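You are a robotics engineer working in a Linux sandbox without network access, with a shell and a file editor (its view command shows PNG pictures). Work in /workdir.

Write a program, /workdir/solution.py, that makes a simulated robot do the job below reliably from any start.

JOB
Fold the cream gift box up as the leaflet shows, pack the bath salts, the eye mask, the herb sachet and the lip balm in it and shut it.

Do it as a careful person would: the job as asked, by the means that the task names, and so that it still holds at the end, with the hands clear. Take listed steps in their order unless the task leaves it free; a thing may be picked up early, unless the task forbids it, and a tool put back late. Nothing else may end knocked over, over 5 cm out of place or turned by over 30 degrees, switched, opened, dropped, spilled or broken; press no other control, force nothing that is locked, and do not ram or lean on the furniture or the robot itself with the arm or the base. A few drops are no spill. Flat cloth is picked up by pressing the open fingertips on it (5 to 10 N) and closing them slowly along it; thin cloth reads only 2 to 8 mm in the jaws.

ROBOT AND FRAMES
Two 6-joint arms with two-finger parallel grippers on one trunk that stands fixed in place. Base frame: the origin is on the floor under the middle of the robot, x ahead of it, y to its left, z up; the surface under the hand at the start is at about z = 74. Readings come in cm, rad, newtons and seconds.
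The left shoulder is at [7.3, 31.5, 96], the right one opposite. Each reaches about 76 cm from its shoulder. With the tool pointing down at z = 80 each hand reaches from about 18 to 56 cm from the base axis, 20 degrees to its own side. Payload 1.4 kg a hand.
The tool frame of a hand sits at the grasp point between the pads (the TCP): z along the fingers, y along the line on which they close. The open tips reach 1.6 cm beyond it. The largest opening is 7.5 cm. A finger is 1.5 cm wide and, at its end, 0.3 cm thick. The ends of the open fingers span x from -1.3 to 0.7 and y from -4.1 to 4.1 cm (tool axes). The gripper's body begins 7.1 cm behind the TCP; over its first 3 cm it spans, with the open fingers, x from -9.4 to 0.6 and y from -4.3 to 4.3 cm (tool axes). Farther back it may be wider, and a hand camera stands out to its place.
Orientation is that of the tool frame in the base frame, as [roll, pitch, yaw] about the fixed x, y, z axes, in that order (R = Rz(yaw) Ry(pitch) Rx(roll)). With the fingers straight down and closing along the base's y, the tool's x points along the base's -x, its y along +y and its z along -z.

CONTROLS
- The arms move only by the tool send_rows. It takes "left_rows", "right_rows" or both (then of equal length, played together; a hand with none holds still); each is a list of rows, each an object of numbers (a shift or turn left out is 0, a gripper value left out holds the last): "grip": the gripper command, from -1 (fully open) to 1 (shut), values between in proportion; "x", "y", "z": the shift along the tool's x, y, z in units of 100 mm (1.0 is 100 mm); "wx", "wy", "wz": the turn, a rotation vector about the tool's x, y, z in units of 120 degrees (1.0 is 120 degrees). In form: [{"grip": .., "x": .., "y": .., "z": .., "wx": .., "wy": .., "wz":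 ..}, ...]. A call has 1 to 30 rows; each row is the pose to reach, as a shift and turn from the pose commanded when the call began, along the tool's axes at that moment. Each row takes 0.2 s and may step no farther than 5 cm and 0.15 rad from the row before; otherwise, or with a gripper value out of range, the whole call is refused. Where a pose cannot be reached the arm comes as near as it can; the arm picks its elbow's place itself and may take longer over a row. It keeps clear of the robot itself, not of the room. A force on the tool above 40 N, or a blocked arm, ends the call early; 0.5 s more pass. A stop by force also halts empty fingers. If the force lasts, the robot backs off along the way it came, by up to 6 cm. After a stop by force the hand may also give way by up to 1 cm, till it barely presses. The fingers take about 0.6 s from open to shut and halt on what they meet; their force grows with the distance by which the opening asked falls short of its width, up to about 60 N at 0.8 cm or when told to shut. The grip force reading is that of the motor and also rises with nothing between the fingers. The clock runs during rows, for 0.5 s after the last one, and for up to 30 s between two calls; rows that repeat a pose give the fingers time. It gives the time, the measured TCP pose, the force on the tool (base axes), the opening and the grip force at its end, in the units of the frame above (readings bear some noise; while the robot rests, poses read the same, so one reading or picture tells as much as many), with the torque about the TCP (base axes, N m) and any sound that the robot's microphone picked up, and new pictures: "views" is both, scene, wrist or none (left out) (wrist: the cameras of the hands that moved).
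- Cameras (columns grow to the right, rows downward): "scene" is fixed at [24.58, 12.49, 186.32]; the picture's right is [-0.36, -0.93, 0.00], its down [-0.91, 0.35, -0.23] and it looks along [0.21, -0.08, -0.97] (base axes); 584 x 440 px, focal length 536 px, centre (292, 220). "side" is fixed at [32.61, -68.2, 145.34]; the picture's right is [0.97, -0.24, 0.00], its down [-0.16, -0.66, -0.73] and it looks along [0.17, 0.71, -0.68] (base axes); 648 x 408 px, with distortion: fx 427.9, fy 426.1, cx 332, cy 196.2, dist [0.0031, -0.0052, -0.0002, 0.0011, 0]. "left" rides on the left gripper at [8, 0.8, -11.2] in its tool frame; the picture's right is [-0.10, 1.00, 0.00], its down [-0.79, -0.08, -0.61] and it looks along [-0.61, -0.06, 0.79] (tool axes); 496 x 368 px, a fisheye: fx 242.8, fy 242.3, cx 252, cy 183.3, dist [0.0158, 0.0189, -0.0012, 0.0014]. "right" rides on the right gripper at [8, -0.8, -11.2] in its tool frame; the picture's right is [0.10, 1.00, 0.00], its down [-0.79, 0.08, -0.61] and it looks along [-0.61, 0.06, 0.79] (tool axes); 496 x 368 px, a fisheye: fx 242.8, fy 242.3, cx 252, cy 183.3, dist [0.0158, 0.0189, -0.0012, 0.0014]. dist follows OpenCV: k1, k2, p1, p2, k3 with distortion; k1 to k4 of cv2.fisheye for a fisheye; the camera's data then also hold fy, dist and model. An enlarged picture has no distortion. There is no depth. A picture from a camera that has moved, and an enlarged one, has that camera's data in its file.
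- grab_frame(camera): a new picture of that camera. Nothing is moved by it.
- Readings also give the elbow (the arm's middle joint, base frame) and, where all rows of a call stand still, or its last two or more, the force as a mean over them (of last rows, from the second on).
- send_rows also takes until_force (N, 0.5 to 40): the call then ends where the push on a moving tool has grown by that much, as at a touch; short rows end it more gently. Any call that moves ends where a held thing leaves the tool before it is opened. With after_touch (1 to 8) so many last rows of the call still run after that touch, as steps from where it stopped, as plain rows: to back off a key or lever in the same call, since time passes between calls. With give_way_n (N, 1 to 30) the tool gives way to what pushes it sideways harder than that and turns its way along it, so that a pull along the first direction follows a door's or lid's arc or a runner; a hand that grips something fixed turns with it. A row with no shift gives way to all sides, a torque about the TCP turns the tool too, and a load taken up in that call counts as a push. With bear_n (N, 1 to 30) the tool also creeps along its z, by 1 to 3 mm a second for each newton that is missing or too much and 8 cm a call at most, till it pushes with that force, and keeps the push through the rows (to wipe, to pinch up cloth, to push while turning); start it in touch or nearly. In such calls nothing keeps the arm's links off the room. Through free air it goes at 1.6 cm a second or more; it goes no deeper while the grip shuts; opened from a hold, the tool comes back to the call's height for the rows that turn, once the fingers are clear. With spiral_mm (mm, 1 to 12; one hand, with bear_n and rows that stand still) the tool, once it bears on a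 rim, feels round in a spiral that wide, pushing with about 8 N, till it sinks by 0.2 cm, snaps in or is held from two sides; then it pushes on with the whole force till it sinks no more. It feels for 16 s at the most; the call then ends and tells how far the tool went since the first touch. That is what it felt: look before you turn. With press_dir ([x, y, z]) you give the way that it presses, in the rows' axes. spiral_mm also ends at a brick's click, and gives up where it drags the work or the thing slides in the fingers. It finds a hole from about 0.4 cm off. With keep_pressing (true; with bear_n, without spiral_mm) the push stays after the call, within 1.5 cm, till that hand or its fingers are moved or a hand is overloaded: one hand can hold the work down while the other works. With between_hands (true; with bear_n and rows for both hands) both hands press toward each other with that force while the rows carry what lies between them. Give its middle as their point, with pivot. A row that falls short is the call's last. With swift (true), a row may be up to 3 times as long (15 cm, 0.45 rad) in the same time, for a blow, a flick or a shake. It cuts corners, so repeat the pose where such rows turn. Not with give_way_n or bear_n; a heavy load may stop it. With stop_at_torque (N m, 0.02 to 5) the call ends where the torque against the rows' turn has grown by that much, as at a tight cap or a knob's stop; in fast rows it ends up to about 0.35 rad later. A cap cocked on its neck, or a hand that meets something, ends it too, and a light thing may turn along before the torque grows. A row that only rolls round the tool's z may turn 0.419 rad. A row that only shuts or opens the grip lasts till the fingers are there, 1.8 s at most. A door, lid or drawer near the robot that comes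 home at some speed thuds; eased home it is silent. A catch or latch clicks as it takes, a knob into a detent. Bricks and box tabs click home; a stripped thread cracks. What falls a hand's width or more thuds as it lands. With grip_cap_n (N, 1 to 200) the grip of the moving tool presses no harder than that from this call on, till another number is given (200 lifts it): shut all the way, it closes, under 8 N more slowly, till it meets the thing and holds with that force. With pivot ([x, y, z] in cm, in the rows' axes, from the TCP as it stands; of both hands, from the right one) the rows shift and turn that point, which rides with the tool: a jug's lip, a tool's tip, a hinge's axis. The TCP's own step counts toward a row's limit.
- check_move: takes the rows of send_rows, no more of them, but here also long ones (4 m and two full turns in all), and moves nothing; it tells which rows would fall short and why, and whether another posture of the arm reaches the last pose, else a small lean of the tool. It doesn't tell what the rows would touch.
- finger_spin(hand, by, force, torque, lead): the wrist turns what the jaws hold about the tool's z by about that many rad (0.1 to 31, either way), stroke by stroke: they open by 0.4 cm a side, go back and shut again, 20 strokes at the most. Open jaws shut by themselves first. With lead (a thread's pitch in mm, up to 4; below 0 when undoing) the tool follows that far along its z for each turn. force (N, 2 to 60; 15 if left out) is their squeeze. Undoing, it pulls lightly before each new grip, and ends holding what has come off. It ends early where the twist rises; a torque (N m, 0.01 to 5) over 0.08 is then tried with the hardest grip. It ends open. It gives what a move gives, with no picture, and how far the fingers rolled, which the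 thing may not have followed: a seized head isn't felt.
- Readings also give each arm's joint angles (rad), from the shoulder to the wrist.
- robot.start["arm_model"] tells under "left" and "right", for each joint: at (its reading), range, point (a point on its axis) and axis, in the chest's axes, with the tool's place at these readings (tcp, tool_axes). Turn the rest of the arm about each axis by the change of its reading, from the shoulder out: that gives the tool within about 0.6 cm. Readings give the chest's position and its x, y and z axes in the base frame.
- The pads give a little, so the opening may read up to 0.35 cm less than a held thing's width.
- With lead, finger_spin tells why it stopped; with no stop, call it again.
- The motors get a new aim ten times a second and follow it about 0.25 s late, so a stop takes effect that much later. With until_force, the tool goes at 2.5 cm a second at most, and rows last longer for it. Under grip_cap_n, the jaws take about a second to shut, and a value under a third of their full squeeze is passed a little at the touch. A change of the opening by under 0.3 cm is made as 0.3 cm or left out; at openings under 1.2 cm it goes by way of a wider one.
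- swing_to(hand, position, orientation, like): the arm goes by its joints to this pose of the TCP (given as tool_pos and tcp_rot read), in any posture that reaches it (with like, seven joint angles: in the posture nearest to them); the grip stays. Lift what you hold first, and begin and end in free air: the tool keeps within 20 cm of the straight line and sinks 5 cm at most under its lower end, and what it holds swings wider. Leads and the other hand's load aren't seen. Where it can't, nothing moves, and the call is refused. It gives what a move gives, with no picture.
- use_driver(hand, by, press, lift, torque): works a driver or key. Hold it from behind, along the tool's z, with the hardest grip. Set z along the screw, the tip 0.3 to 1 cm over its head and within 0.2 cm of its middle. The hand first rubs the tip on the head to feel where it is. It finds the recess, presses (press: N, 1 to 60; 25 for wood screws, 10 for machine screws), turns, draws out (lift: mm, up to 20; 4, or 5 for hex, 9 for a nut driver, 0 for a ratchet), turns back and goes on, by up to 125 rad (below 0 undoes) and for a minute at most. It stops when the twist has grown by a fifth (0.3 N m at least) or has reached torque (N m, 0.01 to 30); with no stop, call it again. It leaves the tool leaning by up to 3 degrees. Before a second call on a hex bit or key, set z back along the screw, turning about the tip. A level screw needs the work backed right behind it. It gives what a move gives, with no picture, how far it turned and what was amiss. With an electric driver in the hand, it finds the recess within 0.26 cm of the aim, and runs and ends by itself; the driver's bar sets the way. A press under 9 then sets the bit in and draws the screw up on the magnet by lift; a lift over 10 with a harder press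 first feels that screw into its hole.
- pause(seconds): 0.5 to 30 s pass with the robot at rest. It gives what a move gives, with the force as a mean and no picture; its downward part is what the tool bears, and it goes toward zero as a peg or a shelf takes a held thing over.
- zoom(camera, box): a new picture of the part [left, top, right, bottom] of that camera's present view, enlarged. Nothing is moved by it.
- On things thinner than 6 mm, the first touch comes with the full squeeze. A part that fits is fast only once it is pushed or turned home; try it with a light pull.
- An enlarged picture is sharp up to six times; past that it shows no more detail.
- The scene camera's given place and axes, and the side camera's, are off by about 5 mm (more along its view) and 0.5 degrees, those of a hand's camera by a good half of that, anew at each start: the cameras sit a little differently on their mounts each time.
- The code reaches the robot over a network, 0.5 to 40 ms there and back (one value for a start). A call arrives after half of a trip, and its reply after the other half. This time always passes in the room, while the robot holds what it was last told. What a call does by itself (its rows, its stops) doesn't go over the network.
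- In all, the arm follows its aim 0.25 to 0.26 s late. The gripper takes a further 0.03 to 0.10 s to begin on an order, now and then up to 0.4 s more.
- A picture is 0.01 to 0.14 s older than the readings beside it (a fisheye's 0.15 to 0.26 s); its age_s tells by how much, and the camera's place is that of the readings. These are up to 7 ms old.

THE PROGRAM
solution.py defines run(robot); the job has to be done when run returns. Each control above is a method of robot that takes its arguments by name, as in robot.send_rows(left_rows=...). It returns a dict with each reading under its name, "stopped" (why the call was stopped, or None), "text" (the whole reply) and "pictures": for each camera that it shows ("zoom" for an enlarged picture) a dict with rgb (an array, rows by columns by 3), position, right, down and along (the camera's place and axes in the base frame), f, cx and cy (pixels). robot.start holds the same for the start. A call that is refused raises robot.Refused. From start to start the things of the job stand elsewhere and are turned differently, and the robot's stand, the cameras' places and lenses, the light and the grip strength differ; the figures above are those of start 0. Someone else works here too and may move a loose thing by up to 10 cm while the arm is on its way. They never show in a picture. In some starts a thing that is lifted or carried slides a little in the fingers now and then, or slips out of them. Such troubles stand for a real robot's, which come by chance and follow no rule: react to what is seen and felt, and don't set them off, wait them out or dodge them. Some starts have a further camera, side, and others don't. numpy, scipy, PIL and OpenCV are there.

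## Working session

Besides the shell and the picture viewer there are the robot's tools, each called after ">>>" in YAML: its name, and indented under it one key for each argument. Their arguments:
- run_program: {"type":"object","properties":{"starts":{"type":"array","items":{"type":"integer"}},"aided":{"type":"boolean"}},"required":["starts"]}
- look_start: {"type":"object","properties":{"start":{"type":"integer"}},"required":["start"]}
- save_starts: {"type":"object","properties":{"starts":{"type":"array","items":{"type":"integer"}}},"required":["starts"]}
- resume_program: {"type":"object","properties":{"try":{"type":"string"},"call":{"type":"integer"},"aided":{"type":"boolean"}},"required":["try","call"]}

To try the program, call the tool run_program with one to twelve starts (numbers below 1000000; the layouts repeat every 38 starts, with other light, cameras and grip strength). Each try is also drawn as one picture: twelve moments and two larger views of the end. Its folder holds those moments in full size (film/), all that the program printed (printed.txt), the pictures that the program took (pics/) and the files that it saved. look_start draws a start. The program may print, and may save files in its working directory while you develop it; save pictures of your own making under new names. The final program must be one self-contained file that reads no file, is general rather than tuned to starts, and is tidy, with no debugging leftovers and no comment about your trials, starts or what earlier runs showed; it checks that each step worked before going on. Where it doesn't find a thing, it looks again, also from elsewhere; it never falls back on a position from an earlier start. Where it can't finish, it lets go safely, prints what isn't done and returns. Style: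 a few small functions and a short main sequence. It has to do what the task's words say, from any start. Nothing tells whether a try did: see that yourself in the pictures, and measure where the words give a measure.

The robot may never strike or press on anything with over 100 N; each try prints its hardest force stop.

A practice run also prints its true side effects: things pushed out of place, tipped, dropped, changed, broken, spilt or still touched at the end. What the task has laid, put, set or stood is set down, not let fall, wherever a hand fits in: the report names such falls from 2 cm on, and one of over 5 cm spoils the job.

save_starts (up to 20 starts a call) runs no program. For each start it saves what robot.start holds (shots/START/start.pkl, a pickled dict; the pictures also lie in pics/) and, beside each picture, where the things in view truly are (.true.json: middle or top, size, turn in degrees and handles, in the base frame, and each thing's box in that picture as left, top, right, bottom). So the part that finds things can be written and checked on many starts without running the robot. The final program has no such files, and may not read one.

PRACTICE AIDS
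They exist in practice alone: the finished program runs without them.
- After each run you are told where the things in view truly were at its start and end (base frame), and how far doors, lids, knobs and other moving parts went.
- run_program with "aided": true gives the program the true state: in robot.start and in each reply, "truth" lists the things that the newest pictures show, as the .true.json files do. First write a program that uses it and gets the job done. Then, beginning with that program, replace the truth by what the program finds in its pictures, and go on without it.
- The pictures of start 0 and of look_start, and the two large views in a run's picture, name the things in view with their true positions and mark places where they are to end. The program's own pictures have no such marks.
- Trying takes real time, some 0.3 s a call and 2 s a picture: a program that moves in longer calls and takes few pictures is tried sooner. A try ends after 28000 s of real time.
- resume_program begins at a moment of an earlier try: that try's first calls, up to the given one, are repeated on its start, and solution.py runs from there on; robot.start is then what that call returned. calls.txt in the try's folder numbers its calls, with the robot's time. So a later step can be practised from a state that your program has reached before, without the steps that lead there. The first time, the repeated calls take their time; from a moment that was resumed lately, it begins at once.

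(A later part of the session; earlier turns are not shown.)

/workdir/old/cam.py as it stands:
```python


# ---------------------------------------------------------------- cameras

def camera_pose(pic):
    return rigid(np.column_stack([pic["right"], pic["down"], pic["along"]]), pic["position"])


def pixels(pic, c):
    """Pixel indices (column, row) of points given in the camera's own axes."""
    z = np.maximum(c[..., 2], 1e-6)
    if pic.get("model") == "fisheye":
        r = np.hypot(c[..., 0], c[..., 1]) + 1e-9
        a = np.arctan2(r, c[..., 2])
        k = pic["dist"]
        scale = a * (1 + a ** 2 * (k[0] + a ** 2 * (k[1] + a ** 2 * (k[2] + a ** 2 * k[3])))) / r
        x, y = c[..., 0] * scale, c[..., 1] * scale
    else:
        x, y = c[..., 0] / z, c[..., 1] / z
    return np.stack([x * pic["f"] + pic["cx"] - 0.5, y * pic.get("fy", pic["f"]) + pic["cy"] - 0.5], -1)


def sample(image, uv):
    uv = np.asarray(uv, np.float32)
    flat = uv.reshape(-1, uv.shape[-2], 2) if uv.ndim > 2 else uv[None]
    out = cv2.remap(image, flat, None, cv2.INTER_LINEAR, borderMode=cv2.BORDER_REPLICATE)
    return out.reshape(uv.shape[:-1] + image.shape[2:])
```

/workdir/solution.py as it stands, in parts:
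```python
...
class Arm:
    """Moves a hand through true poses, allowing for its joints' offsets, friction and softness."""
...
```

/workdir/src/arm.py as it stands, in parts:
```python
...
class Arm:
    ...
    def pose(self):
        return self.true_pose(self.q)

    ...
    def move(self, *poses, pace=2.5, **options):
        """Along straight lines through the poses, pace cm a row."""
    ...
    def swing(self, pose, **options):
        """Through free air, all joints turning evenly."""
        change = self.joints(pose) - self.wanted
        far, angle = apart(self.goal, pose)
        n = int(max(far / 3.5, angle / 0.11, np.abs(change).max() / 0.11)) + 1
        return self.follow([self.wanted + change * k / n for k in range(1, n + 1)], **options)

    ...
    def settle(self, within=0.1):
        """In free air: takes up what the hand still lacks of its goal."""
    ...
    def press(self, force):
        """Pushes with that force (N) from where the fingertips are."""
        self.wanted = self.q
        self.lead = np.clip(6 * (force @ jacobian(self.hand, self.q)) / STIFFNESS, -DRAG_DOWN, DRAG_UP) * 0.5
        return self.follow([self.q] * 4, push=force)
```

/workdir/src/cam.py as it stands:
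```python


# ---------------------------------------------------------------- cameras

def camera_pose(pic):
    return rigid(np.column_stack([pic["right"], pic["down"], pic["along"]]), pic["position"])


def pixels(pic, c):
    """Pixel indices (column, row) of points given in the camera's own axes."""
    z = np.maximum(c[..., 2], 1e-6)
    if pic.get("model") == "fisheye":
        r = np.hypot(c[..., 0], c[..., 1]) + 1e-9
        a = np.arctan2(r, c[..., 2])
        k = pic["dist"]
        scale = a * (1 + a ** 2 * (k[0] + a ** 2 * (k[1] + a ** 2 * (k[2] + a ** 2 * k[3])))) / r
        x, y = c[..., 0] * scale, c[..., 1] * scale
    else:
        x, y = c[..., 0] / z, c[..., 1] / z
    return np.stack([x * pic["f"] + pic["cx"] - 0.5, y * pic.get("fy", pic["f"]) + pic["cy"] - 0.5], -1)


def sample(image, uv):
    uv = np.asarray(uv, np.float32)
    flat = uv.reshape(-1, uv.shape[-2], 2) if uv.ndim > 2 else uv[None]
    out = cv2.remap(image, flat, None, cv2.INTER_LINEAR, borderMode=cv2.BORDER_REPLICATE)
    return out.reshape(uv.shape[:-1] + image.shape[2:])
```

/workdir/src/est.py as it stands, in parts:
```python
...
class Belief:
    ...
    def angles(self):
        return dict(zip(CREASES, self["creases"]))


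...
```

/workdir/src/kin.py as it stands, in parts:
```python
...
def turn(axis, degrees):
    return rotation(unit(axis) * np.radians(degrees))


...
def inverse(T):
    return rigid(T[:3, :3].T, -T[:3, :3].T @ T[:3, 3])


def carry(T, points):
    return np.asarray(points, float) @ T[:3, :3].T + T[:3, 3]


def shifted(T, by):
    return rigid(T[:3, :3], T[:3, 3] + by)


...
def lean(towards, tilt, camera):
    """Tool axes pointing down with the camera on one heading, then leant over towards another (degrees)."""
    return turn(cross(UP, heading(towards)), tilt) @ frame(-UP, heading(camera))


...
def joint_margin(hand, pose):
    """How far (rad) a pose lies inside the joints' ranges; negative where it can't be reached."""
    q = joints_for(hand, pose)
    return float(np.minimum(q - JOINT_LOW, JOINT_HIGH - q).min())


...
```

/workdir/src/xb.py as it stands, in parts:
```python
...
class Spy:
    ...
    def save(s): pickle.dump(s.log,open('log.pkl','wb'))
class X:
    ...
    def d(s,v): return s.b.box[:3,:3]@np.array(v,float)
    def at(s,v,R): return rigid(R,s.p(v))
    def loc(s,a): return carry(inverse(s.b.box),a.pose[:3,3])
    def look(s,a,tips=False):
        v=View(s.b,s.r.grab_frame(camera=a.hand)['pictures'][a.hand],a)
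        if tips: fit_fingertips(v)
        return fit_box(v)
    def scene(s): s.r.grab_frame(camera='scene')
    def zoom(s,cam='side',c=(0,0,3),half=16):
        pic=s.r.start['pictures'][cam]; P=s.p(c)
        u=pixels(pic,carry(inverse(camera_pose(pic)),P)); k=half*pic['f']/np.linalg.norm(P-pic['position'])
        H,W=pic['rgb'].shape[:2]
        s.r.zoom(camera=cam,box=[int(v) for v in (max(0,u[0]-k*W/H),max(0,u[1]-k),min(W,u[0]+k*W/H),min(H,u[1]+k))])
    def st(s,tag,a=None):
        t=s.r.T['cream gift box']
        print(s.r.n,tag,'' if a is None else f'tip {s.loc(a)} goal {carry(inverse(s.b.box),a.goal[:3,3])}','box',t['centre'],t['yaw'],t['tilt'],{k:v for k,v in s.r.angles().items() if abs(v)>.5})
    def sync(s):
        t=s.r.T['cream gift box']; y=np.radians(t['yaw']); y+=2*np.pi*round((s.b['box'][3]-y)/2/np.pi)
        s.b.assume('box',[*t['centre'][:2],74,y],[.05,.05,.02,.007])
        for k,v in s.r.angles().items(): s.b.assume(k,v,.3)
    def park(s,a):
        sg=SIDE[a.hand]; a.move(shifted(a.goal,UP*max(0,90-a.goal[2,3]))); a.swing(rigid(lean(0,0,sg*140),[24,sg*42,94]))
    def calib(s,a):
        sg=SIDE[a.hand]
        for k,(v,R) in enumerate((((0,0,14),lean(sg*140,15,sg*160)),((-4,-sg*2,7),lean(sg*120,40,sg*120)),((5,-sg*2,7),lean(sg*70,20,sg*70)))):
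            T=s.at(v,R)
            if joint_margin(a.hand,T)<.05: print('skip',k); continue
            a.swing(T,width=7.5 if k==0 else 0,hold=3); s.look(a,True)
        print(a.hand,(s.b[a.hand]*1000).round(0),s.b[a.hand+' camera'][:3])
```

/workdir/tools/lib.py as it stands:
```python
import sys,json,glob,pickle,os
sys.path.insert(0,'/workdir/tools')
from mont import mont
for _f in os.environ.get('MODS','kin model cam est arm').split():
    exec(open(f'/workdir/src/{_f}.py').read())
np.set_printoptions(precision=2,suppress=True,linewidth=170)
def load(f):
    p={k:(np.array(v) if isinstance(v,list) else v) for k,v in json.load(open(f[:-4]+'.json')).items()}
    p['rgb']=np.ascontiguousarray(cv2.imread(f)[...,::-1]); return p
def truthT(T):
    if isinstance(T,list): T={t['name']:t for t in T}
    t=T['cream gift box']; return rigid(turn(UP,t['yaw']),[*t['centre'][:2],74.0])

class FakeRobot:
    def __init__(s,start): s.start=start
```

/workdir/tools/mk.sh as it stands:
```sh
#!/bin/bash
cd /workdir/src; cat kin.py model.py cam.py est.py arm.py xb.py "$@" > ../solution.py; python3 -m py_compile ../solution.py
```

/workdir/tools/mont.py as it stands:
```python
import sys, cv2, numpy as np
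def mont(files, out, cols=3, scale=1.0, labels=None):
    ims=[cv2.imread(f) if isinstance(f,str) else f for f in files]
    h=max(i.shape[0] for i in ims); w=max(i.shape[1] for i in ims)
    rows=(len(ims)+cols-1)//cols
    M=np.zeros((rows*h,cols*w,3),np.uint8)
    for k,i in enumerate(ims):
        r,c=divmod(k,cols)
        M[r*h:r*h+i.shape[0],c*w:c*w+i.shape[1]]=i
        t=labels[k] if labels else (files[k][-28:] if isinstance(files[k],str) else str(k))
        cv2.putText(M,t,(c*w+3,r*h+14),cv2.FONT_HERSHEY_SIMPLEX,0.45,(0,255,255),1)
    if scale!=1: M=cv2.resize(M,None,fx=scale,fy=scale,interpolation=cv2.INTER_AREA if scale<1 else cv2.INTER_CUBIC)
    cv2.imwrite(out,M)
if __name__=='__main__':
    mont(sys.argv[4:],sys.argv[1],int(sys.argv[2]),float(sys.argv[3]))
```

>>> run_program:
  starts: [15]
  aided: true

```text
start 15: the program ran to its end; ended at 112 s after 48 calls; force stops 0; side effects: gift box is still touched; picture: runs/010_start15/film.png
truly, at the start (base frame, cm): cream gift box middle [41.4, -5.6, 74.1], turned 176.0 degrees; bath salts middle [44.3, 23.8, 76.2], turned -63.0 degrees; cream gift box inside top [41.4, -5.8, 74.3], turned 176.0 degrees; eye mask middle [51.4, 26.5, 76.1], turned -68.0 degrees; herb sachet middle [65.3, 32.7, 76.1], turned -69.0 degrees; lip balm middle [58.2, 30.0, 76.2], turned -62.0 degrees; cream gift box right side middle [30.3, -4.8, 74.1], turned to -0.0 degrees (shut 90.0, open 0.0); cream gift box right front ear middle [31.2, 5.7, 74.1], turned to -0.0 degrees (shut 90.0, open 0.0); cream gift box right back ear middle [29.5, -15.1, 74.1], turned to 0.0 degrees (shut 90.0, open 0.0); cream gift box front wall middle [42.2, 4.7, 74.1], turned to -0.0 degrees (shut 90.0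, open 0.0); cream gift box back wall middle [40.6, -16.0, 74.1], turned to -0.0 degrees (shut 90.0, open 0.0); cream gift box inner wall middle [42.7, 10.2, 74.1], turned to 0.0 degrees (shut 90.0, open 0.0); cream gift box wall top middle [42.4, 7.5, 74.1], turned to -0.0 degrees (shut 90.0, open 0.0); cream gift box right lid wing middle [29.8, -25.3, 74.1], turned to 0.0 degrees (shut 90.0, open 0.0); gift board middle [54.7, 28.4, 74.6], turned -66.0 degrees; cream gift box lid middle [39.8, -25.8, 74.1], turned to 0.0 degrees (shut 90.0, open 0.0)
truly, at the end (base frame, cm): cream gift box middle [41.6, -5.8, 74.1], turned 176.0 degrees; bath salts middle [44.3, 23.8, 76.2], turned -63.0 degrees; cream gift box inside top [41.5, -5.9, 74.3], turned 176.0 degrees; eye mask middle [51.4, 26.5, 76.1], turned -68.0 degrees; herb sachet middle [65.3, 32.7, 76.1], turned -69.0 degrees; lip balm middle [58.2, 30.0, 76.2], turned -62.0 degrees; cream gift box left side middle [52.6, -6.6, 74.1], turned to 0.0 degrees (shut 90.0, open 0.0); cream gift box front wall middle [42.4, 4.6, 74.1], turned to 0.0 degrees (shut 90.0, open 0.0); cream gift box left back ear middle [51.8, -16.9, 74.2], turned to 0.0 degrees (shut 90.0, open 0.0); cream gift box wall top middle [42.6, 7.4, 74.2], turned to -0.0 degrees (shut 90.0, open 0.0); cream gift box right side middle [30.5, -4.9, 74.2], turned to 0.0 degrees (shut 90.0, open 0.0); cream gift box right front ear middle [31.3, 5.6, 74.2], turned to 0.0 degrees (shut 90.0, open 0.0); cream gift box inner wall middle [42.8, 10.1, 74.2], turned to -0.0 degrees (shut 90.0, open 0.0); cream gift box back wall middle [40.8, -16.1, 74.1], turned to 0.0 degrees (shut 90.0, open 0.0); cream gift box left front ear middle [53.4, 3.8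, 74.2], turned to 0.0 degrees (shut 90.0, open 0.0); cream gift box left lid wing middle [50.0, -27.0, 74.2], turned to 0.0 degrees (shut 90.0, open 0.0)
truly, parts that move: cream gift box right side turns from 90 (shut) to 0 (open) degrees: -0 at the start, -0 to -0 on the way, 0 at the end; cream gift box right front ear turns from 90 (shut) to 0 (open) degrees: -0 at the start, -0 to -0 on the way, 0 at the end; cream gift box right back ear turns from 90 (shut) to 0 (open) degrees: 0 at the start, 0 to 0 on the way, 0 at the end; cream gift box front wall turns from 90 (shut) to 0 (open) degrees: -0 at the start, -0 to -0 on the way, 0 at the end; cream gift box back wall turns from 90 (shut) to 0 (open) degrees: -0 at the start, -0 to -0 on the way, 0 at the end; cream gift box inner wall turns from 90 (shut) to 0 (open) degrees: 0 at the start, 0 to 0 on the way, -0 at the end; cream gift box wall top turns from 90 (shut) to 0 (open) degrees: -0 at the start, -0 to -0 on the way, -0 at the end; cream gift box right lid wing turns from 90 (shut) to 0 (open) degrees: 0 at the start, 0 to 0 on the way, 0 at the end
left [ 14.  -8.   8. -24.  21. -14.] [-0.04  0.09 -0.49]
right [ -7.  -7.  16. -14.  -6.  26.] [ 0.35 -0.23  0.23]
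25 pin tip [ 1.05 -3.04  0.6 ] goal [ 1.  -3.   0.2] box [41.5, -5.7, 74.1] 175.0 0 {}
26 pressed tip [ 1.12 -3.52  0.19] goal [ 1.05 -3.04  0.6 ] box [41.5, -5.7, 74.1] 175.0 0 {}
0.5064165239550441
31 over tip [-14.33   3.13   1.22] goal [-14.3   3.    1.2] box [41.5, -5.7, 74.1] 175.0 0 {}
32 down tip [-14.35   3.11   0.27] goal [-14.3   3.    0.1] box [41.5, -5.7, 74.1] 175.0 0 {}
33 in tip [-13.65   2.89   0.36] goal [-13.5   3.    0.1] box [41.5, -5.7, 74.1] 175.0 0 {}
34 20 tip [-11.3    3.23   0.93] goal [-13.35   3.     1.98] box [41.5, -5.7, 74.1] 175.0 0 {}
35 40 tip [-12.13   2.97   3.04] goal [-12.17   3.     3.22] box [41.5, -5.7, 74.1] 175.0 0 {}
37 60 tip [-10.67   2.99   3.7 ] goal [-10.65   3.     3.73] box [41.5, -5.7, 74.1] 175.0 0 {}
38 back tip [-12.68   2.89   1.9 ] goal [-12.41   3.     1.64] box [41.5, -5.7, 74.1] 175.0 0 {}
39 80 tip [-9.4   3.04  4.16] goal [-9.34  3.    4.21] box [41.5, -5.7, 74.1] 175.0 0 {}
40 back tip [-12.66   2.93   1.85] goal [-12.41   3.     1.64] box [41.5, -5.7, 74.1] 175.0 0 {}
41 100 tip [-8.02  3.01  4.16] goal [-7.96  3.    4.21] box [41.5, -5.7, 74.1] 175.0 0 {}
42 back tip [-12.56   3.01   1.8 ] goal [-12.41   3.     1.64] box [41.5, -5.7, 74.1] 175.0 0 {}
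43 120 tip [-6.62  3.1   3.67] goal [-6.65  3.    3.73] box [41.5, -5.7, 74.1] 175.0 0 {}
44 back tip [-12.59   2.99   1.71] goal [-12.41   3.     1.64] box [41.5, -5.8, 74.1] 175.0 0 {}
45 135 tip [-5.78  2.97  3.09] goal [-5.82  3.    3.1 ] box [41.5, -5.8, 74.1] 175.0 0 {}
46 back tip [-12.37   2.97   1.78] goal [-12.41   3.     1.64] box [41.5, -5.8, 74.1] 176.0 0 {}
47 20s  box [41.6, -5.8, 74.1] 176.0 0 {}
```

```bash
cd /workdir
cat > src/e2.py <<'E'
def run(robot):
    x=X(robot); L,R=x.L,x.R
    x.park(R); x.calib(L); x.park(L); x.calib(R); x.park(R); x.scene()
    RL=lean(90,35,90)
    L.swing(x.at((-2,-3,6),RL)); L.move(x.at((-2,-3,1.5),RL)); L.settle(); L.move(x.at((-2,-3,0.2),RL),pace=.5)
    L.press([0,0,-20]); x.sync()
    az=np.degrees(x.b['box'][3])
    for name,RR in (('flat45',lean(az,45,az+90)),('flat30',lean(az,30,az+90)),('flat15',lean(az,15,az+90)),('edge0',lean(az,0,az+90+80)),('flat60',lean(az,55,az+90))):
        m=joint_margin('right',x.at((14.5,3,0),RR)); print(name,m)
        if m<.03: continue
        R.swing(x.at((14.8,3,5),RR)); R.move(x.at((14.4,3,1.0),RR)); R.settle()
        R.move(x.at((14.4,3,0.0),RR),pace=.5); x.st('down',R); z0=x.loc(R)[2]
        R.move(x.at((13.6,3,0.0),RR),pace=.5,push=x.d((-3,0,-1.5))); x.st('in',R)
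        if name=='flat45': x.zoom(c=(13.5,3,0),half=5)
        for z in (0.2,0.5,0.9):
            R.move(x.at((13.6,3,z),RR),pace=.1,push=x.d((-3,0,0))); x.st(z,R)
        R.move(x.at((15,3,1),RR),pace=.5); x.st('out',R)
        R.move(x.at((15.5,3,5),RR))
    x.r.save()
E
tools/mk.sh e2.py
```

```text
(no output)
```

>>> run_program:
  starts: [33]
  aided: true

```text
start 33: the program ran to its end; ended at 61 s after 41 calls; force stops 0; side effects: gift box front is still touched; picture: runs/011_start33/film.png
truly, at the start (base frame, cm): cream gift box middle [45.6, -23.3, 74.1], turned -176.0 degrees; bath salts middle [63.3, 19.8, 76.2], turned 69.0 degrees; cream gift box inside top [45.6, -23.5, 74.3], turned -176.0 degrees; eye mask middle [56.4, 23.2, 76.1], turned 64.0 degrees; herb sachet middle [42.5, 29.2, 76.1], turned 63.0 degrees; lip balm middle [49.3, 25.8, 76.2], turned 70.0 degrees; cream gift box right front ear middle [33.7, -13.6, 74.1], turned to -0.0 degrees (shut 90.0, open 0.0); cream gift box inner wall middle [44.4, -7.4, 74.1], turned to 0.0 degrees (shut 90.0, open 0.0); cream gift box right side middle [34.5, -24.1, 74.1], turned to 0.0 degrees (shut 90.0, open 0.0); cream gift box wall top middle [44.6, -10.2, 74.1], turned to -0.0 degrees (shut 90.0, open 0.0); cream gift box front wall middle [44.8, -12.9, 74.1], turned to -0.0 degrees (shut 90.0, open 0.0); cream gift box right back ear middle [35.2, -34.4, 74.1], turned to 0.0 degrees (shut 90.0, open 0.0); cream gift box left front ear middle [55.9, -12.0, 74.1], turned to -0.0 degrees (shut 90.0, open 0.0); cream gift box back wall middle [46.3, -33.6, 74.1], turned to -0.0 degrees (shut 90.0, open 0.0); gift board middle [52.8, 24.3, 74.6], turned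 66.0 degrees; cream gift box left side middle [56.6, -22.5, 74.1], turned to 0.0 degrees (shut 90.0, open 0.0)
truly, at the end (base frame, cm): cream gift box middle [45.7, -23.4, 74.2], turned -176.0 degrees; bath salts middle [63.3, 19.8, 76.2], turned 69.0 degrees; cream gift box inside top [45.7, -23.6, 74.3], turned -176.0 degrees; eye mask middle [56.4, 23.2, 76.1], turned 64.0 degrees; herb sachet middle [42.5, 29.2, 76.1], turned 63.0 degrees; lip balm middle [49.3, 25.8, 76.2], turned 70.0 degrees; cream gift box front wall middle [45.0, -13.1, 74.1], turned to -0.0 degrees (shut 90.0, open 0.0); cream gift box wall top middle [44.8, -10.3, 74.1], turned to 0.2 degrees (shut 90.0, open 0.0); cream gift box inner wall middle [44.6, -7.5, 74.2], turned to 0.0 degrees (shut 90.0, open 0.0); cream gift box right side middle [34.6, -24.2, 74.2], turned to 0.0 degrees (shut 90.0, open 0.0); cream gift box right front ear middle [33.9, -13.7, 74.2], turned to 0.0 degrees (shut 90.0, open 0.0); cream gift box right back ear middle [35.3, -34.5, 74.2], turned to -0.0 degrees (shut 90.0, open 0.0); cream gift box left front ear middle [56.1, -12.2, 74.1], turned to 0.0 degrees (shut 90.0, open 0.0); cream gift box left side middle [56.8, -22.7, 74.2], turned to 0.0 degrees (shut 90.0, open 0.0); cream gift box back wall middle [46.4, -33.8, 74.2], turned to -0.0 degrees (shut 90.0, open 0.0); cream gift box right lid wing middle [37.0, -44.6, 74.2], turned to 0.0 degrees (shut 90.0, open 0.0)
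truly, parts that move: cream gift box right front ear turns from 90 (shut) to 0 (open) degrees: -0 at the start, -0 to -0 on the way, 0 at the end; cream gift box inner wall turns from 90 (shut) to 0 (open) degrees: 0 at the start, 0 to 0 on the way, 0 at the end; cream gift box right side turns from 90 (shut) to 0 (open) degrees: 0 at the start, 0 to 0 on the way, 0 at the end; cream gift box wall top turns from 90 (shut) to 0 (open) degrees: -0 at the start, -0 to 0.2 on the way, 0.2 at the end; cream gift box front wall turns from 90 (shut) to 0 (open) degrees: -0 at the start, -0 to -0 on the way, -0 at the end; cream gift box right back ear turns from 90 (shut) to 0 (open) degrees: 0 at the start, 0 to 0 on the way, -0 at the end; cream gift box left front ear turns from 90 (shut) to 0 (open) degrees: -0 at the start, -0 to -0 on the way, 0 at the end; cream gift box back wall turns from 90 (shut) to 0 (open) degrees: -0 at the start, -0 to -0 on the way, -0 at the end
skip 0
skip 1
skip 2
left [0. 0. 0. 0. 0. 0.] [0. 0. 0.]
right [ -2. -12.  16. -18.   2.  14.] [-0.07  0.01 -0.32]
flat45 -0.034782465143682995
flat30 0.12687599182464782
25 down tip [14.53  3.08  0.  ] goal [14.4  3.  -0. ] box [45.7, -23.4, 74.2] -176.0 0 {}
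26 in tip [14.41  3.14 -0.04] goal [13.6  3.  -0. ] box [45.7, -23.4, 74.2] -176.0 0 {}
27 0.2 tip [11.83  2.6   1.21] goal [13.6  3.   0.2] box [45.7, -23.4, 74.2] -176.0 0 {}
28 0.5 tip [11.52  2.5   1.74] goal [13.6  3.   0.5] box [45.7, -23.4, 74.2] -176.0 0 {}
29 0.9 tip [11.55  2.55  2.17] goal [13.6  3.   0.9] box [45.7, -23.4, 74.2] -176.0 0 {}
30 out tip [14.89  2.94  1.23] goal [15.  3.  1.] box [45.7, -23.4, 74.2] -176.0 0 {}
flat15 0.3766340519607505
35 down tip [14.68  3.1  -0.08] goal [14.4  3.  -0. ] box [45.7, -23.4, 74.2] -176.0 0 {}
36 in tip [12.71  2.77  0.47] goal [13.6  3.  -0. ] box [45.7, -23.4, 74.2] -176.0 0 {}
37 0.2 tip [11.68  2.75  1.18] goal [13.6  3.   0.2] box [45.7, -23.4, 74.2] -176.0 0 {}
38 0.5 tip [11.36  2.62  1.6 ] goal [13.6  3.   0.5] box [45.7, -23.4, 74.2] -176.0 0 {}
39 0.9 tip [11.45  2.65  1.99] goal [13.6  3.   0.9] box [45.7, -23.4, 74.2] -176.0 0 {}
40 out tip [14.63  2.95  1.27] goal [15.  3.  1.] box [45.7, -23.4, 74.2] -176.0 0 {}
edge0 -0.8338391234072566
flat60 -0.6528011956664628
```

```bash
cd /workdir
cat > src/e2.py <<'E'
def run(robot):
    x=X(robot); L,R=x.L,x.R
    x.park(R); x.calib(L); x.park(L); x.calib(R)
    R.swing(x.at((0,30,8),lean(-90,20,-90))); x.look(R)
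    x.park(R); x.zoom('scene',(0,25,0),12)
    RL=lean(110,42,110)
    L.swing(x.at((0,17,6),RL)); L.move(x.at((0,17,1.5),RL)); L.settle(); L.move(x.at((0,17,0.2),RL),pace=.5)
    L.press([0,0,-20]); x.sync()
    az=np.degrees(x.b['box'][3])+90
    E=31.62
    for name,RR,w in (('flat45',lean(az,45,az-90),0),('flat25',lean(az,25,az-90),0),('flat0',lean(az,0,az-90),0),('edge0',lean(az,0,az-180),0),
          ('pad25',lean(az,25,az-90),4),('pad8',lean(az,8,az-90),6),('padside',turn(x.d((1,0,0)),-8)@lean(az-90,30,az-90),6)):
        m=joint_margin('right',x.at((0,E,0),RR)); print(name,round(m,2))
        if m<.03: continue
        off=RR[:,1]*np.sign(RR[:,1]@x.d((0,1,0)))*w/2
        at=lambda y,z: shifted(x.at((0,E+y,z),RR),-off)
        loc=lambda: (carry(inverse(x.b.box),R.pose[:3,3]+off)-[0,E,0])[1:]
        ang=lambda: x.r.angles().get('flap')
        out=lambda t: print(' ',t,loc(),ang(),end='')
        R.swing(at(1,4),width=w); R.move(at(.6,.8)); R.settle(.05)
        R.move(at(.6,-.1),pace=.3); out('down'); z0=loc()[1]
        R.move(at(.6,z0+.12),pace=.3); R.settle(.05); out('hover')
        R.move(at(-.2,z0+.08),pace=.15); out('in'); y0=loc()[0]
        R.move(at(y0,z0),pace=.1,push=x.d((0,-3,-.5))); out('push'); print()
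        if name in('flat45','pad25'): x.zoom(c=(0,E,0),half=5); x.zoom('scene',(0,25,0),12)
        for z in (0.1,0.2,0.35,0.5,0.8):
            R.move(at(y0,z0+z),pace=.05,push=x.d((0,-3,0))); out(z)
        R.move(at(1.5,1),pace=.5); out('out'); print()
        R.move(at(2,4))
    x.r.save()
E
tools/mk.sh e2.py
```

```text
(no output)
```

>>> run_program:
  starts: [22]
  aided: true

```text
start 22: the program ran to its end; ended at 196 s after 163 calls; force stops 0; side effects: gift box lid is still touched; picture: runs/012_start22/film.png
truly, at the start (base frame, cm): cream gift box middle [43.4, -2.5, 74.1], turned 170.0 degrees; bath salts middle [50.8, 22.8, 76.2], turned 41.0 degrees; cream gift box inside top [43.4, -2.7, 74.3], turned 170.0 degrees; eye mask middle [46.4, 29.1, 76.1], turned 36.0 degrees; herb sachet middle [37.1, 41.1, 76.1], turned 35.0 degrees; lip balm middle [41.5, 34.8, 76.2], turned 42.0 degrees; cream gift box right side middle [32.5, -0.6, 74.1], turned to 0.0 degrees (shut 90.0, open 0.0); cream gift box right back ear middle [30.7, -10.8, 74.1], turned to 0.0 degrees (shut 90.0, open 0.0); cream gift box right front ear middle [34.3, 9.7, 74.1], turned to -0.0 degrees (shut 90.0, open 0.0); gift board middle [43.8, 31.8, 74.6], turned 38.0 degrees; cream gift box back wall middle [41.6, -12.7, 74.1], turned to -0.0 degrees (shut 90.0, open 0.0); cream gift box front wall middle [45.2, 7.7, 74.1], turned to -0.0 degrees (shut 90.0, open 0.0); cream gift box right lid wing middle [29.9, -21.0, 74.1], turned to 0.0 degrees (shut 90.0, open 0.0); cream gift box wall top middle [45.7, 10.4, 74.1], turned to -0.0 degrees (shut 90.0, open 0.0); cream gift box inner wall middle [46.2, 13.1, 74.1], turned to 0.0 degrees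 (shut 90.0, open 0.0); cream gift box lid middle [39.9, -22.4, 74.1], turned to 0.0 degrees (shut 90.0, open 0.0)
truly, at the end (base frame, cm): cream gift box middle [43.5, -2.6, 74.2], turned 170.0 degrees; bath salts middle [50.8, 22.8, 76.2], turned 41.0 degrees; cream gift box inside top [43.5, -2.8, 74.3], turned 170.0 degrees; eye mask middle [46.4, 29.1, 76.1], turned 36.0 degrees; herb sachet middle [37.1, 41.1, 76.1], turned 35.0 degrees; lip balm middle [41.5, 34.8, 76.2], turned 42.0 degrees; cream gift box lid middle [40.0, -22.6, 74.1], turned to 0.0 degrees (shut 90.0, open 0.0); cream gift box back wall middle [41.7, -12.9, 74.1], turned to -0.0 degrees (shut 90.0, open 0.0); cream gift box lid flap middle [38.4, -31.8, 74.2], turned to 0.6 degrees (shut 90.0, open 0.0); cream gift box right lid wing middle [30.0, -21.1, 74.2], turned to 0.1 degrees (shut 90.0, open 0.0); cream gift box left lid wing middle [49.9, -24.6, 74.2], turned to 0.1 degrees (shut 90.0, open 0.0); cream gift box right back ear middle [30.8, -10.9, 74.2], turned to -0.0 degrees (shut 90.0, open 0.0); cream gift box left back ear middle [52.6, -14.7, 74.2], turned to -0.0 degrees (shut 90.0, open 0.0); cream gift box right side middle [32.5, -0.7, 74.2], turned to -0.0 degrees (shut 90.0, open 0.0); cream gift box left side middle [54.4, -4.6, 74.2], turned to 0.0 degrees (shut 90.0, open 0.0); cream gift box front wall middle [45.3, 7.6, 74.2], turned to 0.0 degrees (shut 90.0, open 0.0)
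truly, parts that move: cream gift box right side turns from 90 (shut) to 0 (open) degrees: 0 at the start, 0 to 0 on the way, -0 at the end; cream gift box right back ear turns from 90 (shut) to 0 (open) degrees: 0 at the start, 0 to 0 on the way, -0 at the end; cream gift box right front ear turns from 90 (shut) to 0 (open) degrees: -0 at the start, -0 to -0 on the way, -0 at the end; cream gift box back wall turns from 90 (shut) to 0 (open) degrees: -0 at the start, -0 to -0 on the way, -0 at the end; cream gift box front wall turns from 90 (shut) to 0 (open) degrees: -0 at the start, -0 to -0 on the way, 0 at the end; cream gift box right lid wing turns from 90 (shut) to 0 (open) degrees: 0 at the start, 0 to 0.1 on the way, 0.1 at the end; cream gift box wall top turns from 90 (shut) to 0 (open) degrees: -0 at the start, -0 to -0 on the way, -0 at the end; cream gift box inner wall turns from 90 (shut) to 0 (open) degrees: 0 at the start, 0 to 0 on the way, 0 at the end
left [-10.   9.  -3.  16.  -6. -23.] [ 0.14  0.28 -0.35]
right [ -2.  -8.  18. -11.   1.  -0.] [-0.25  0.21 -0.44]
flat45 0.73
  down [0.72 0.11] 0.0  hover [0.61 0.23] 0.0  in [0.07 0.25] 0.0  push [-0.01  0.24] 0.0
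  0.1 [-0.11  0.42] 0.0  0.2 [-0.34  0.8 ] 0.0  0.35 [-0.38  1.01] 0.0  0.5 [-0.36  1.13] 0.0  0.8 [-0.49  1.35] 0.0  out [1.6  1.15] 0.0
flat25 0.91
  down [ 0.68 -0.03] 0.0  hover [0.57 0.15] 0.0  in [0.12 0.02] 0.0  push [ 0.1 -0. ] 0.0
  0.1 [0.1  0.12] 0.0  0.2 [-0.48  0.67] 0.0  0.35 [-0.56  0.73] 0.0  0.5 [-0.6   0.93] 0.0  0.8 [-0.6   1.25] 0.0  out [1.57 1.18] 0.0
flat0 0.96
  down [ 0.7  -0.16] 0.0  hover [ 0.64 -0.08] 0.0  in [ 0.24 -0.12] -0.0  push [ 0.22 -0.15] 0.0
  0.1 [ 0.22 -0.1 ] 0.0  0.2 [0.22 0.  ] 1.1  0.35 [0.22 0.16] 3.1  0.5 [0.18 0.29] 4.8  0.8 [-0.71  0.79] 0.6  out [1.24 1.31] 0.6
edge0 0.57
  down [0.81 0.05] -0.0  hover [0.59 0.17] 0.0  in [0.44 0.08] -0.0  push [-0.4  0.1] -0.0
  0.1 [-0.46  0.2 ] 0.0  0.2 [-0.45  0.64] 0.0  0.35 [-0.47  0.92] 0.0  0.5 [-0.55  1.08] 0.0  0.8 [-0.53  1.26] 0.0  out [1.43 1.41] 0.0
pad25 0.91
  down [ 0.63 -0.01] 0.0  hover [0.5  0.07] 0.0  in [0.01 0.02] 0.0  push [-0.05  0.  ] 0.0
  0.1 [-0.06  0.08] 0.0  0.2 [-0.06  0.19] 1.2  0.35 [-0.57  0.6 ] 0.8  0.5 [-0.72  0.92] 0.8  0.8 [-0.78  1.31] 0.8  out [1.64 1.09] 0.8
pad8 0.96
  down [ 0.63 -0.1 ] 0.8  hover [ 0.61 -0.05] 0.8  in [ 0.02 -0.11] 0.7  push [-0.04 -0.09] 0.7
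  0.1 [-0.   -0.04] 0.7  0.2 [-0.02  0.04] 1.1  0.35 [-0.01  0.14] 3.0  0.5 [-0.    0.35] 5.6  0.8 [-0.79  1.14] 0.5  out [1.29 1.34] 0.5
padside 0.52
  down [0.5  0.09] 0.5  hover [0.72 0.43] 0.5  in [0.1  0.15] 0.2  push [0.02 0.16] -0.0
  0.1 [0.02 0.37] 2.2  0.2 [0.01 0.6 ] 5.2  0.35 [0.01 0.6 ] 5.2  0.5 [-0.96  1.17] 0.6  0.8 [-1.02  1.38] 0.6  out [1.33 1.38] 0.6
```

```bash
cd /workdir
cat > src/e2.py <<'E'
def run(robot):
    x=X(robot); L,R=x.L,x.R
    x.park(R); x.calib(L); x.park(L); x.calib(R)
    R.swing(x.at((0,30,8),lean(-90,20,-90))); x.look(R)
    x.park(R); x.zoom('scene',(0,25,0),12)
    RL=lean(110,42,110)
    L.swing(x.at((0,17,6),RL)); L.move(x.at((0,17,1.5),RL)); L.settle(); L.move(x.at((0,17,0.2),RL),pace=.5)
    L.press([0,0,-20]); x.sync()
    az=np.degrees(x.b['box'][3])+90
    E=31.62
    for name,RR,w,F in (('flat0',lean(az,0,az-90),0,6),('flat0',lean(az,0,az-90),0,10)):
        off=RR[:,1]*np.sign(RR[:,1]@x.d((0,1,0)))*w/2
        at=lambda y,z: shifted(x.at((0,E+y,z),RR),-off)
        loc=lambda: (carry(inverse(x.b.box),R.pose[:3,3]+off)-[0,E,0])[1:]
        ang=lambda: x.r.angles().get('flap')
        out=lambda t: print(' ',t,loc(),ang(),end='')
        R.swing(at(1,4),width=w); R.move(at(.6,.8)); R.settle(.05)
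        R.move(at(.6,-.2),pace=.3); out('down'); z0=loc()[1]
        R.move(at(.6,z0+.12),pace=.3); R.settle(.05); out('hover')
        R.move(at(-.1,z0+.08),pace=.15); out('in'); y0=loc()[0]
        R.move(at(y0,z0),*[at(y0,z0)]*5,pace=.1,push=x.d((0,-F,-1))); out('push'); print(x.r.T['cream gift box']['centre'])
        for a in (2,4,6,9,12,15,20,25):
            r=np.radians(a)
            R.move(at(y0-4*(1-np.cos(r)),z0+4*np.sin(r)),pace=.05,push=x.d((0,-F,0))); out(a)
            if ang()<a-12: break
        R.move(at(1.5,2),pace=.5); out('out'); print()
        R.move(at(2,4))
        if ang()>4: break
    def arc(a,r): return at(-4+r*np.cos(np.radians(a)),z0+r*np.sin(np.radians(a)))
    if ang()>4:
        RR=lean(az,40,az-90)
        R.move(at(1,2)); R.move(at(.8,.2)); R.settle(.05); R.move(at(-.7,.15),pace=.2); out('under'); print()
        for A in (20,40,60,90,110,130):
            R.move(*[arc(a,3.2) for a in range(10,A+1,5)]); out(A)
            R.move(*[arc(a,3.2) for a in range(A,4,-5)]); out('back'); print()
        x.r.pause(seconds=20); out('20s')
    x.r.save()
E
tools/mk.sh e2.py
```

```text
(no output)
```

>>> run_program:
  starts: [22]
  aided: true

```text
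start 22: the program ran to its end; ended at 98 s after 71 calls; force stops 0; side effects: gift box lid is still touched; picture: runs/013_start22/film.png
truly, at the start (base frame, cm): cream gift box middle [43.4, -2.5, 74.1], turned 170.0 degrees; bath salts middle [50.8, 22.8, 76.2], turned 41.0 degrees; cream gift box inside top [43.4, -2.7, 74.3], turned 170.0 degrees; eye mask middle [46.4, 29.1, 76.1], turned 36.0 degrees; herb sachet middle [37.1, 41.1, 76.1], turned 35.0 degrees; lip balm middle [41.5, 34.8, 76.2], turned 42.0 degrees; cream gift box right side middle [32.5, -0.6, 74.1], turned to 0.0 degrees (shut 90.0, open 0.0); cream gift box right back ear middle [30.7, -10.8, 74.1], turned to 0.0 degrees (shut 90.0, open 0.0); cream gift box right front ear middle [34.3, 9.7, 74.1], turned to -0.0 degrees (shut 90.0, open 0.0); gift board middle [43.8, 31.8, 74.6], turned 38.0 degrees; cream gift box back wall middle [41.6, -12.7, 74.1], turned to -0.0 degrees (shut 90.0, open 0.0); cream gift box front wall middle [45.2, 7.7, 74.1], turned to -0.0 degrees (shut 90.0, open 0.0); cream gift box right lid wing middle [29.9, -21.0, 74.1], turned to 0.0 degrees (shut 90.0, open 0.0); cream gift box wall top middle [45.7, 10.4, 74.1], turned to -0.0 degrees (shut 90.0, open 0.0); cream gift box inner wall middle [46.2, 13.1, 74.1], turned to 0.0 degrees (shut 90.0, open 0.0); cream gift box lid middle [39.9, -22.4, 74.1], turned to 0.0 degrees (shut 90.0, open 0.0)
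truly, at the end (base frame, cm): cream gift box middle [43.5, -2.7, 74.2], turned 170.0 degrees; bath salts middle [50.8, 22.8, 76.2], turned 41.0 degrees; cream gift box inside top [43.5, -2.9, 74.3], turned 170.0 degrees; eye mask middle [46.4, 29.1, 76.1], turned 36.0 degrees; herb sachet middle [37.1, 41.1, 76.1], turned 35.0 degrees; lip balm middle [41.5, 34.8, 76.2], turned 42.0 degrees; cream gift box lid middle [40.1, -22.7, 74.1], turned to 0.0 degrees (shut 90.0, open 0.0); cream gift box back wall middle [41.8, -13.0, 74.1], turned to -0.0 degrees (shut 90.0, open 0.0); cream gift box lid flap middle [38.5, -31.9, 74.3], turned to 3.4 degrees (shut 90.0, open 0.0); cream gift box right lid wing middle [30.1, -21.2, 74.2], turned to 0.1 degrees (shut 90.0, open 0.0); cream gift box left lid wing middle [50.0, -24.7, 74.2], turned to 0.1 degrees (shut 90.0, open 0.0); cream gift box right back ear middle [30.8, -11.0, 74.2], turned to -0.0 degrees (shut 90.0, open 0.0); cream gift box left back ear middle [52.7, -14.8, 74.2], turned to -0.0 degrees (shut 90.0, open 0.0); cream gift box right side middle [32.6, -0.8, 74.2], turned to 0.0 degrees (shut 90.0, open 0.0); cream gift box left side middle [54.5, -4.6, 74.2], turned to 0.0 degrees (shut 90.0, open 0.0); cream gift box front wall middle [45.3, 7.5, 74.2], turned to 0.0 degrees (shut 90.0, open 0.0)
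truly, parts that move: cream gift box right side turns from 90 (shut) to 0 (open) degrees: 0 at the start, 0 to 0 on the way, 0 at the end; cream gift box right back ear turns from 90 (shut) to 0 (open) degrees: 0 at the start, 0 to 0 on the way, -0 at the end; cream gift box right front ear turns from 90 (shut) to 0 (open) degrees: -0 at the start, -0 to -0 on the way, -0 at the end; cream gift box back wall turns from 90 (shut) to 0 (open) degrees: -0 at the start, -0 to -0 on the way, -0 at the end; cream gift box front wall turns from 90 (shut) to 0 (open) degrees: -0 at the start, -0 to -0 on the way, 0 at the end; cream gift box right lid wing turns from 90 (shut) to 0 (open) degrees: 0 at the start, 0 to 0.1 on the way, 0.1 at the end; cream gift box wall top turns from 90 (shut) to 0 (open) degrees: -0 at the start, -0 to -0 on the way, -0 at the end; cream gift box inner wall turns from 90 (shut) to 0 (open) degrees: 0 at the start, 0 to 0 on the way, 0 at the end
left [-10.   9.  -4.  16.  -6. -23.] [ 0.14  0.3  -0.34]
right [ -1.  -8.  18. -11.   1.  -0.] [-0.25  0.24 -0.46]
  down [ 0.8  -0.11] 0.0  hover [ 0.65 -0.01] 0.0  in [ 0.28 -0.04] 0.0  push [ 0.11 -0.12] -0.0[43.5, -2.7, 74.2]
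  2 [ 0.12 -0.07] 0.0  4 [0.11 0.14] 2.3  6 [0.09 0.28] 4.5  9 [0.04 0.53] 8.1  12 [0.02 0.64] 9.7  15 [-0.03  0.84] 12.3  20 [-2.49  1.44] 0.0  out [1.61 2.3 ] 0.0
  down [ 0.55 -0.14] 0.0  hover [ 0.62 -0.02] 0.0  in [ 0.28 -0.04] 0.0  push [ 0.   -0.07] -0.0[43.5, -2.7, 74.2]
  2 [0.01 0.08] 1.2  4 [-0.    0.12] 1.9  6 [-0.04  0.37] 5.4  9 [-0.12  0.66] 9.3  12 [-0.15  0.8 ] 11.4  15 [-0.2   1.01] 14.5  20 [-0.29  1.27] 18.3  25 [-4.84  2.22] 3.4  out [1.4  2.42] 3.4
```

```bash
cd /workdir; python3 - <<'E'
import sys; sys.path.insert(0,'/workdir/tools')
from lib import *
L=pickle.load(open('runs/013_start22/log.pkl','rb'))
Tb=truthT(L[0]['truth'])
for k,r in enumerate(L):
    T={t['name']:t for t in r['truth']}
    if k>33: print(k,Tb[:3,:3].T@r['right_force'],Tb[:3,:3].T@r['left_force'],T.get('cream gift box lid flap',{}).get('now'),r['right_tool_pos'][2])
E
python3 tools/mont.py v/a.png 2 1 $(ls runs/012_start22/pics/*zoom.png | sed -n '2p;4p')
```

```text
34 [-1.38  0.37  4.3 ] [ 4.06 -3.45 22.5 ] 0.0 75.49
35 [-2.25 -0.5  -4.  ] [ 4.   -4.27 25.  ] 0.0 75.61
36 [-2.93 -0.11 -1.3 ] [ 4.71 -3.13 23.7 ] 0.0 75.78
37 [-2.92 -0.72  1.2 ] [ 4.02 -4.37 24.1 ] 0.0 75.61
38 [ 1.23 -0.09  1.1 ] [ 4.58 -4.68 23.8 ] 0.0 75.59
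39 [2.09 1.99 1.9 ] [ 4.51 -4.28 22.3 ] 0.0 75.56
40 [-1.15  3.66  4.6 ] [ 4.81 -4.23 24.1 ] -0.0 75.48
41 [-1.21  4.56 -0.3 ] [ 4.23 -6.16 24.3 ] 0.0 75.53
42 [-2.24  5.19 -2.4 ] [ 4.33 -3.81 23.5 ] 2.3 75.74
43 [-2.19  4.39 -2.4 ] [ 4.55 -4.48 24.5 ] 4.5 75.88
44 [-4.65  5.07 -4.5 ] [ 4.52 -4.89 24.5 ] 8.1 76.14
45 [-0.27  5.54 -3.6 ] [ 4.05 -4.57 24.6 ] 9.7 76.25
46 [ 0.16  6.02 -3.9 ] [ 5.13 -3.77 24.7 ] 12.3 76.45
47 [-0.13  0.18 -2.7 ] [ 4.54 -4.99 24.  ] 0.0 77.04
48 [-2.64 -0.57 -2.9 ] [ 3.2  -4.31 24.7 ] 0.0 77.93
49 [-1.3  -0.13 -2.2 ] [ 4.4  -4.81 24.4 ] 0.0 79.92
50 [-3.61  0.89 -3.1 ] [ 3.44 -3.96 23.7 ] 0.0 79.91
51 [-0.48  0.42  1.8 ] [ 4.68 -4.66 24.3 ] 0.0 76.4
52 [ 3.86 -0.03  1.3 ] [ 4.   -5.39 23.9 ] 0.0 76.33
53 [ 4.7  -0.19  1.1 ] [ 5.   -4.19 23.8 ] 0.0 76.64
54 [-1.88  0.28  0.7 ] [ 3.39 -5.39 23.9 ] 0.0 76.41
55 [-0.25  0.26  4.4 ] [ 3.79 -4.21 23.4 ] 0.0 75.46
56 [-5.1   0.72 -2.8 ] [ 3.97 -4.68 24.3 ] 0.0 75.6
57 [ 1.76 -0.2  -0.1 ] [ 4.87 -4.02 22.8 ] 0.0 75.62
58 [-0.43  0.13  1.4 ] [ 4.78 -4.64 24.4 ] 0.0 75.52
59 [-2.09  0.34 -1.1 ] [ 4.2  -4.84 23.2 ] 0.0 75.58
60 [ 0.79  1.87 -0.7 ] [ 4.07 -4.06 23.7 ] 0.0 75.56
61 [0.96 7.79 1.9 ] [ 3.29 -5.41 23.9 ] -0.0 75.53
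62 [-1.57  7.75 -2.  ] [ 5.07 -3.98 24.3 ] 1.2 75.68
63 [-1.15  8.23 -2.8 ] [ 5.01 -4.8  25.  ] 1.9 75.72
64 [-4.12  7.8  -3.8 ] [ 5.28 -5.16 24.3 ] 5.4 75.98
65 [-2.72  9.67 -4.  ] [ 3.93 -4.99 23.7 ] 9.3 76.27
66 [-2.29  9.55 -2.8 ] [ 4.78 -4.64 24.6 ] 11.4 76.41
67 [ 1.72  9.85 -3.3 ] [ 4.55 -5.09 25.3 ] 14.5 76.62
68 [ 0.09  9.87 -3.5 ] [ 4.23 -4.43 24.9 ] 18.3 76.88
69 [ 0.59  0.1  -2.4 ] [ 4.5  -4.79 23.3 ] 3.4 77.8
70 [-4.33  0.35 -3.1 ] [ 5.39 -4.64 25.  ] 3.4 78.05
71 [ 0.98 -0.94 -1.7 ] [ 3.36 -4.69 23.8 ] 3.4 80.0
```

View /workdir/v/a.png

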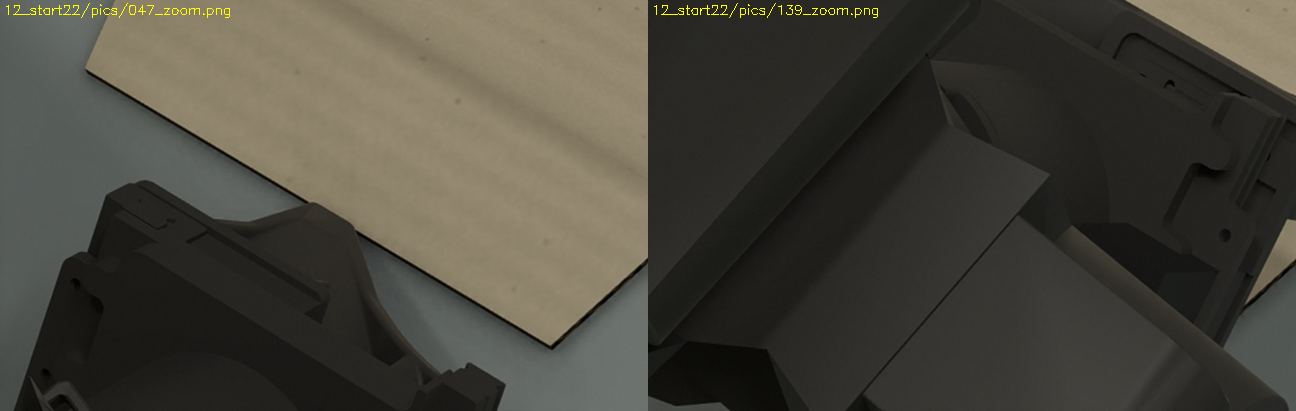

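```bash
cd /workdir
cat > src/e3.py <<'E'
def run(robot):
    x=X(robot); L,R=x.L,x.R
    x.park(R); x.calib(L); x.park(L); x.calib(R)
    x.park(R); x.zoom('scene',(0,5,0),17)
    RL=lean(115,40,115)
    L.swing(x.at((0,-2,6),RL)); L.move(x.at((0,-2,1.5),RL)); L.settle(); L.move(x.at((0,-2,0.2),RL),pace=.5)
    L.press([0,0,-20]); x.sync()
    az=np.degrees(x.b['box'][3])+90
    for s,tag in ((-1,'-'),(1,'+')):
        RR=lean(az,8,az-90); E=13.17
        at=lambda y,z,xx=11.3: x.at((s*xx,y,z),RR)
        out=lambda t: print(' ',t,x.loc(R),x.r.angles().get('back ear'+tag),x.r.angles().get('side'+tag),end='')
        print('margin',joint_margin('right',at(E,0)))
        R.swing(at(E+1,6)); R.move(at(E+.6,.8)); R.settle(.05)
        R.move(at(E+.6,-.1),pace=.3,push=[0,0,-3]); out('down'); z0=x.loc(R)[2]
        R.move(at(E+.6,z0+.1),pace=.3); R.settle(.05); out('hover')
        R.move(at(E-.1,z0+.08),pace=.15); out('in'); y0=x.loc(R)[1]
        R.move(*[at(y0,z0)]*4,push=x.d((0,-5,-1.5))); out('push'); print()
        for a in (5,10,20,30,40):
            r=np.radians(a)
            R.move(at(y0-5.6*(1-np.cos(r)),z0+5.6*np.sin(r)),pace=.15,push=x.d((0,-5*np.cos(r),-3*np.sin(r)))); out(a)
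        R.move(at(E+1.5,3.5),pace=.5); out('out'); print()
        RR=lean(az,55,az-90); print('margin',joint_margin('right',at(7,0)))
        R.move(at(E+1.5,3.5)); R.move(at(E+1,.5)); R.settle()
        for y in (11,9,8,7,6.3):
            R.move(at(y,.35,11.7),pace=.5); out(y)
        print(); x.zoom(c=(s*10,8,1),half=9); x.zoom('scene',(0,5,0),17)
        def arc(a,r,y): return at(y,.15+r*np.sin(np.radians(a)),8.65+r*np.cos(np.radians(a))+.5*np.sin(np.radians(a)))
        for A in (20,45):
            R.move(*[arc(a,3.2,6.3) for a in range(5,A+1,5)]); out(A)
        R.move(at(6.3,2,16)); out('free'); print()
        RR=lean(az,25,az-90) if s<0 else lean(az-90,25,az)
        R.move(at(3,2,17))
        for A in (60,90,110,125,140):
            R.move(*[arc(a,3.7,3) for a in range(15,A+1,5)]); out(A)
            R.move(*[arc(a,3.7,3) for a in range(A,14,-5)]); out('back'); print()
        R.move(at(3,9,15))
        x.r.pause(seconds=20); x.st('20s')
    x.park(R); x.zoom();x.zoom('scene',(0,5,0),17); x.st('end')
    x.r.save()
E
tools/mk.sh e3.py
```

```text
(no output)
```

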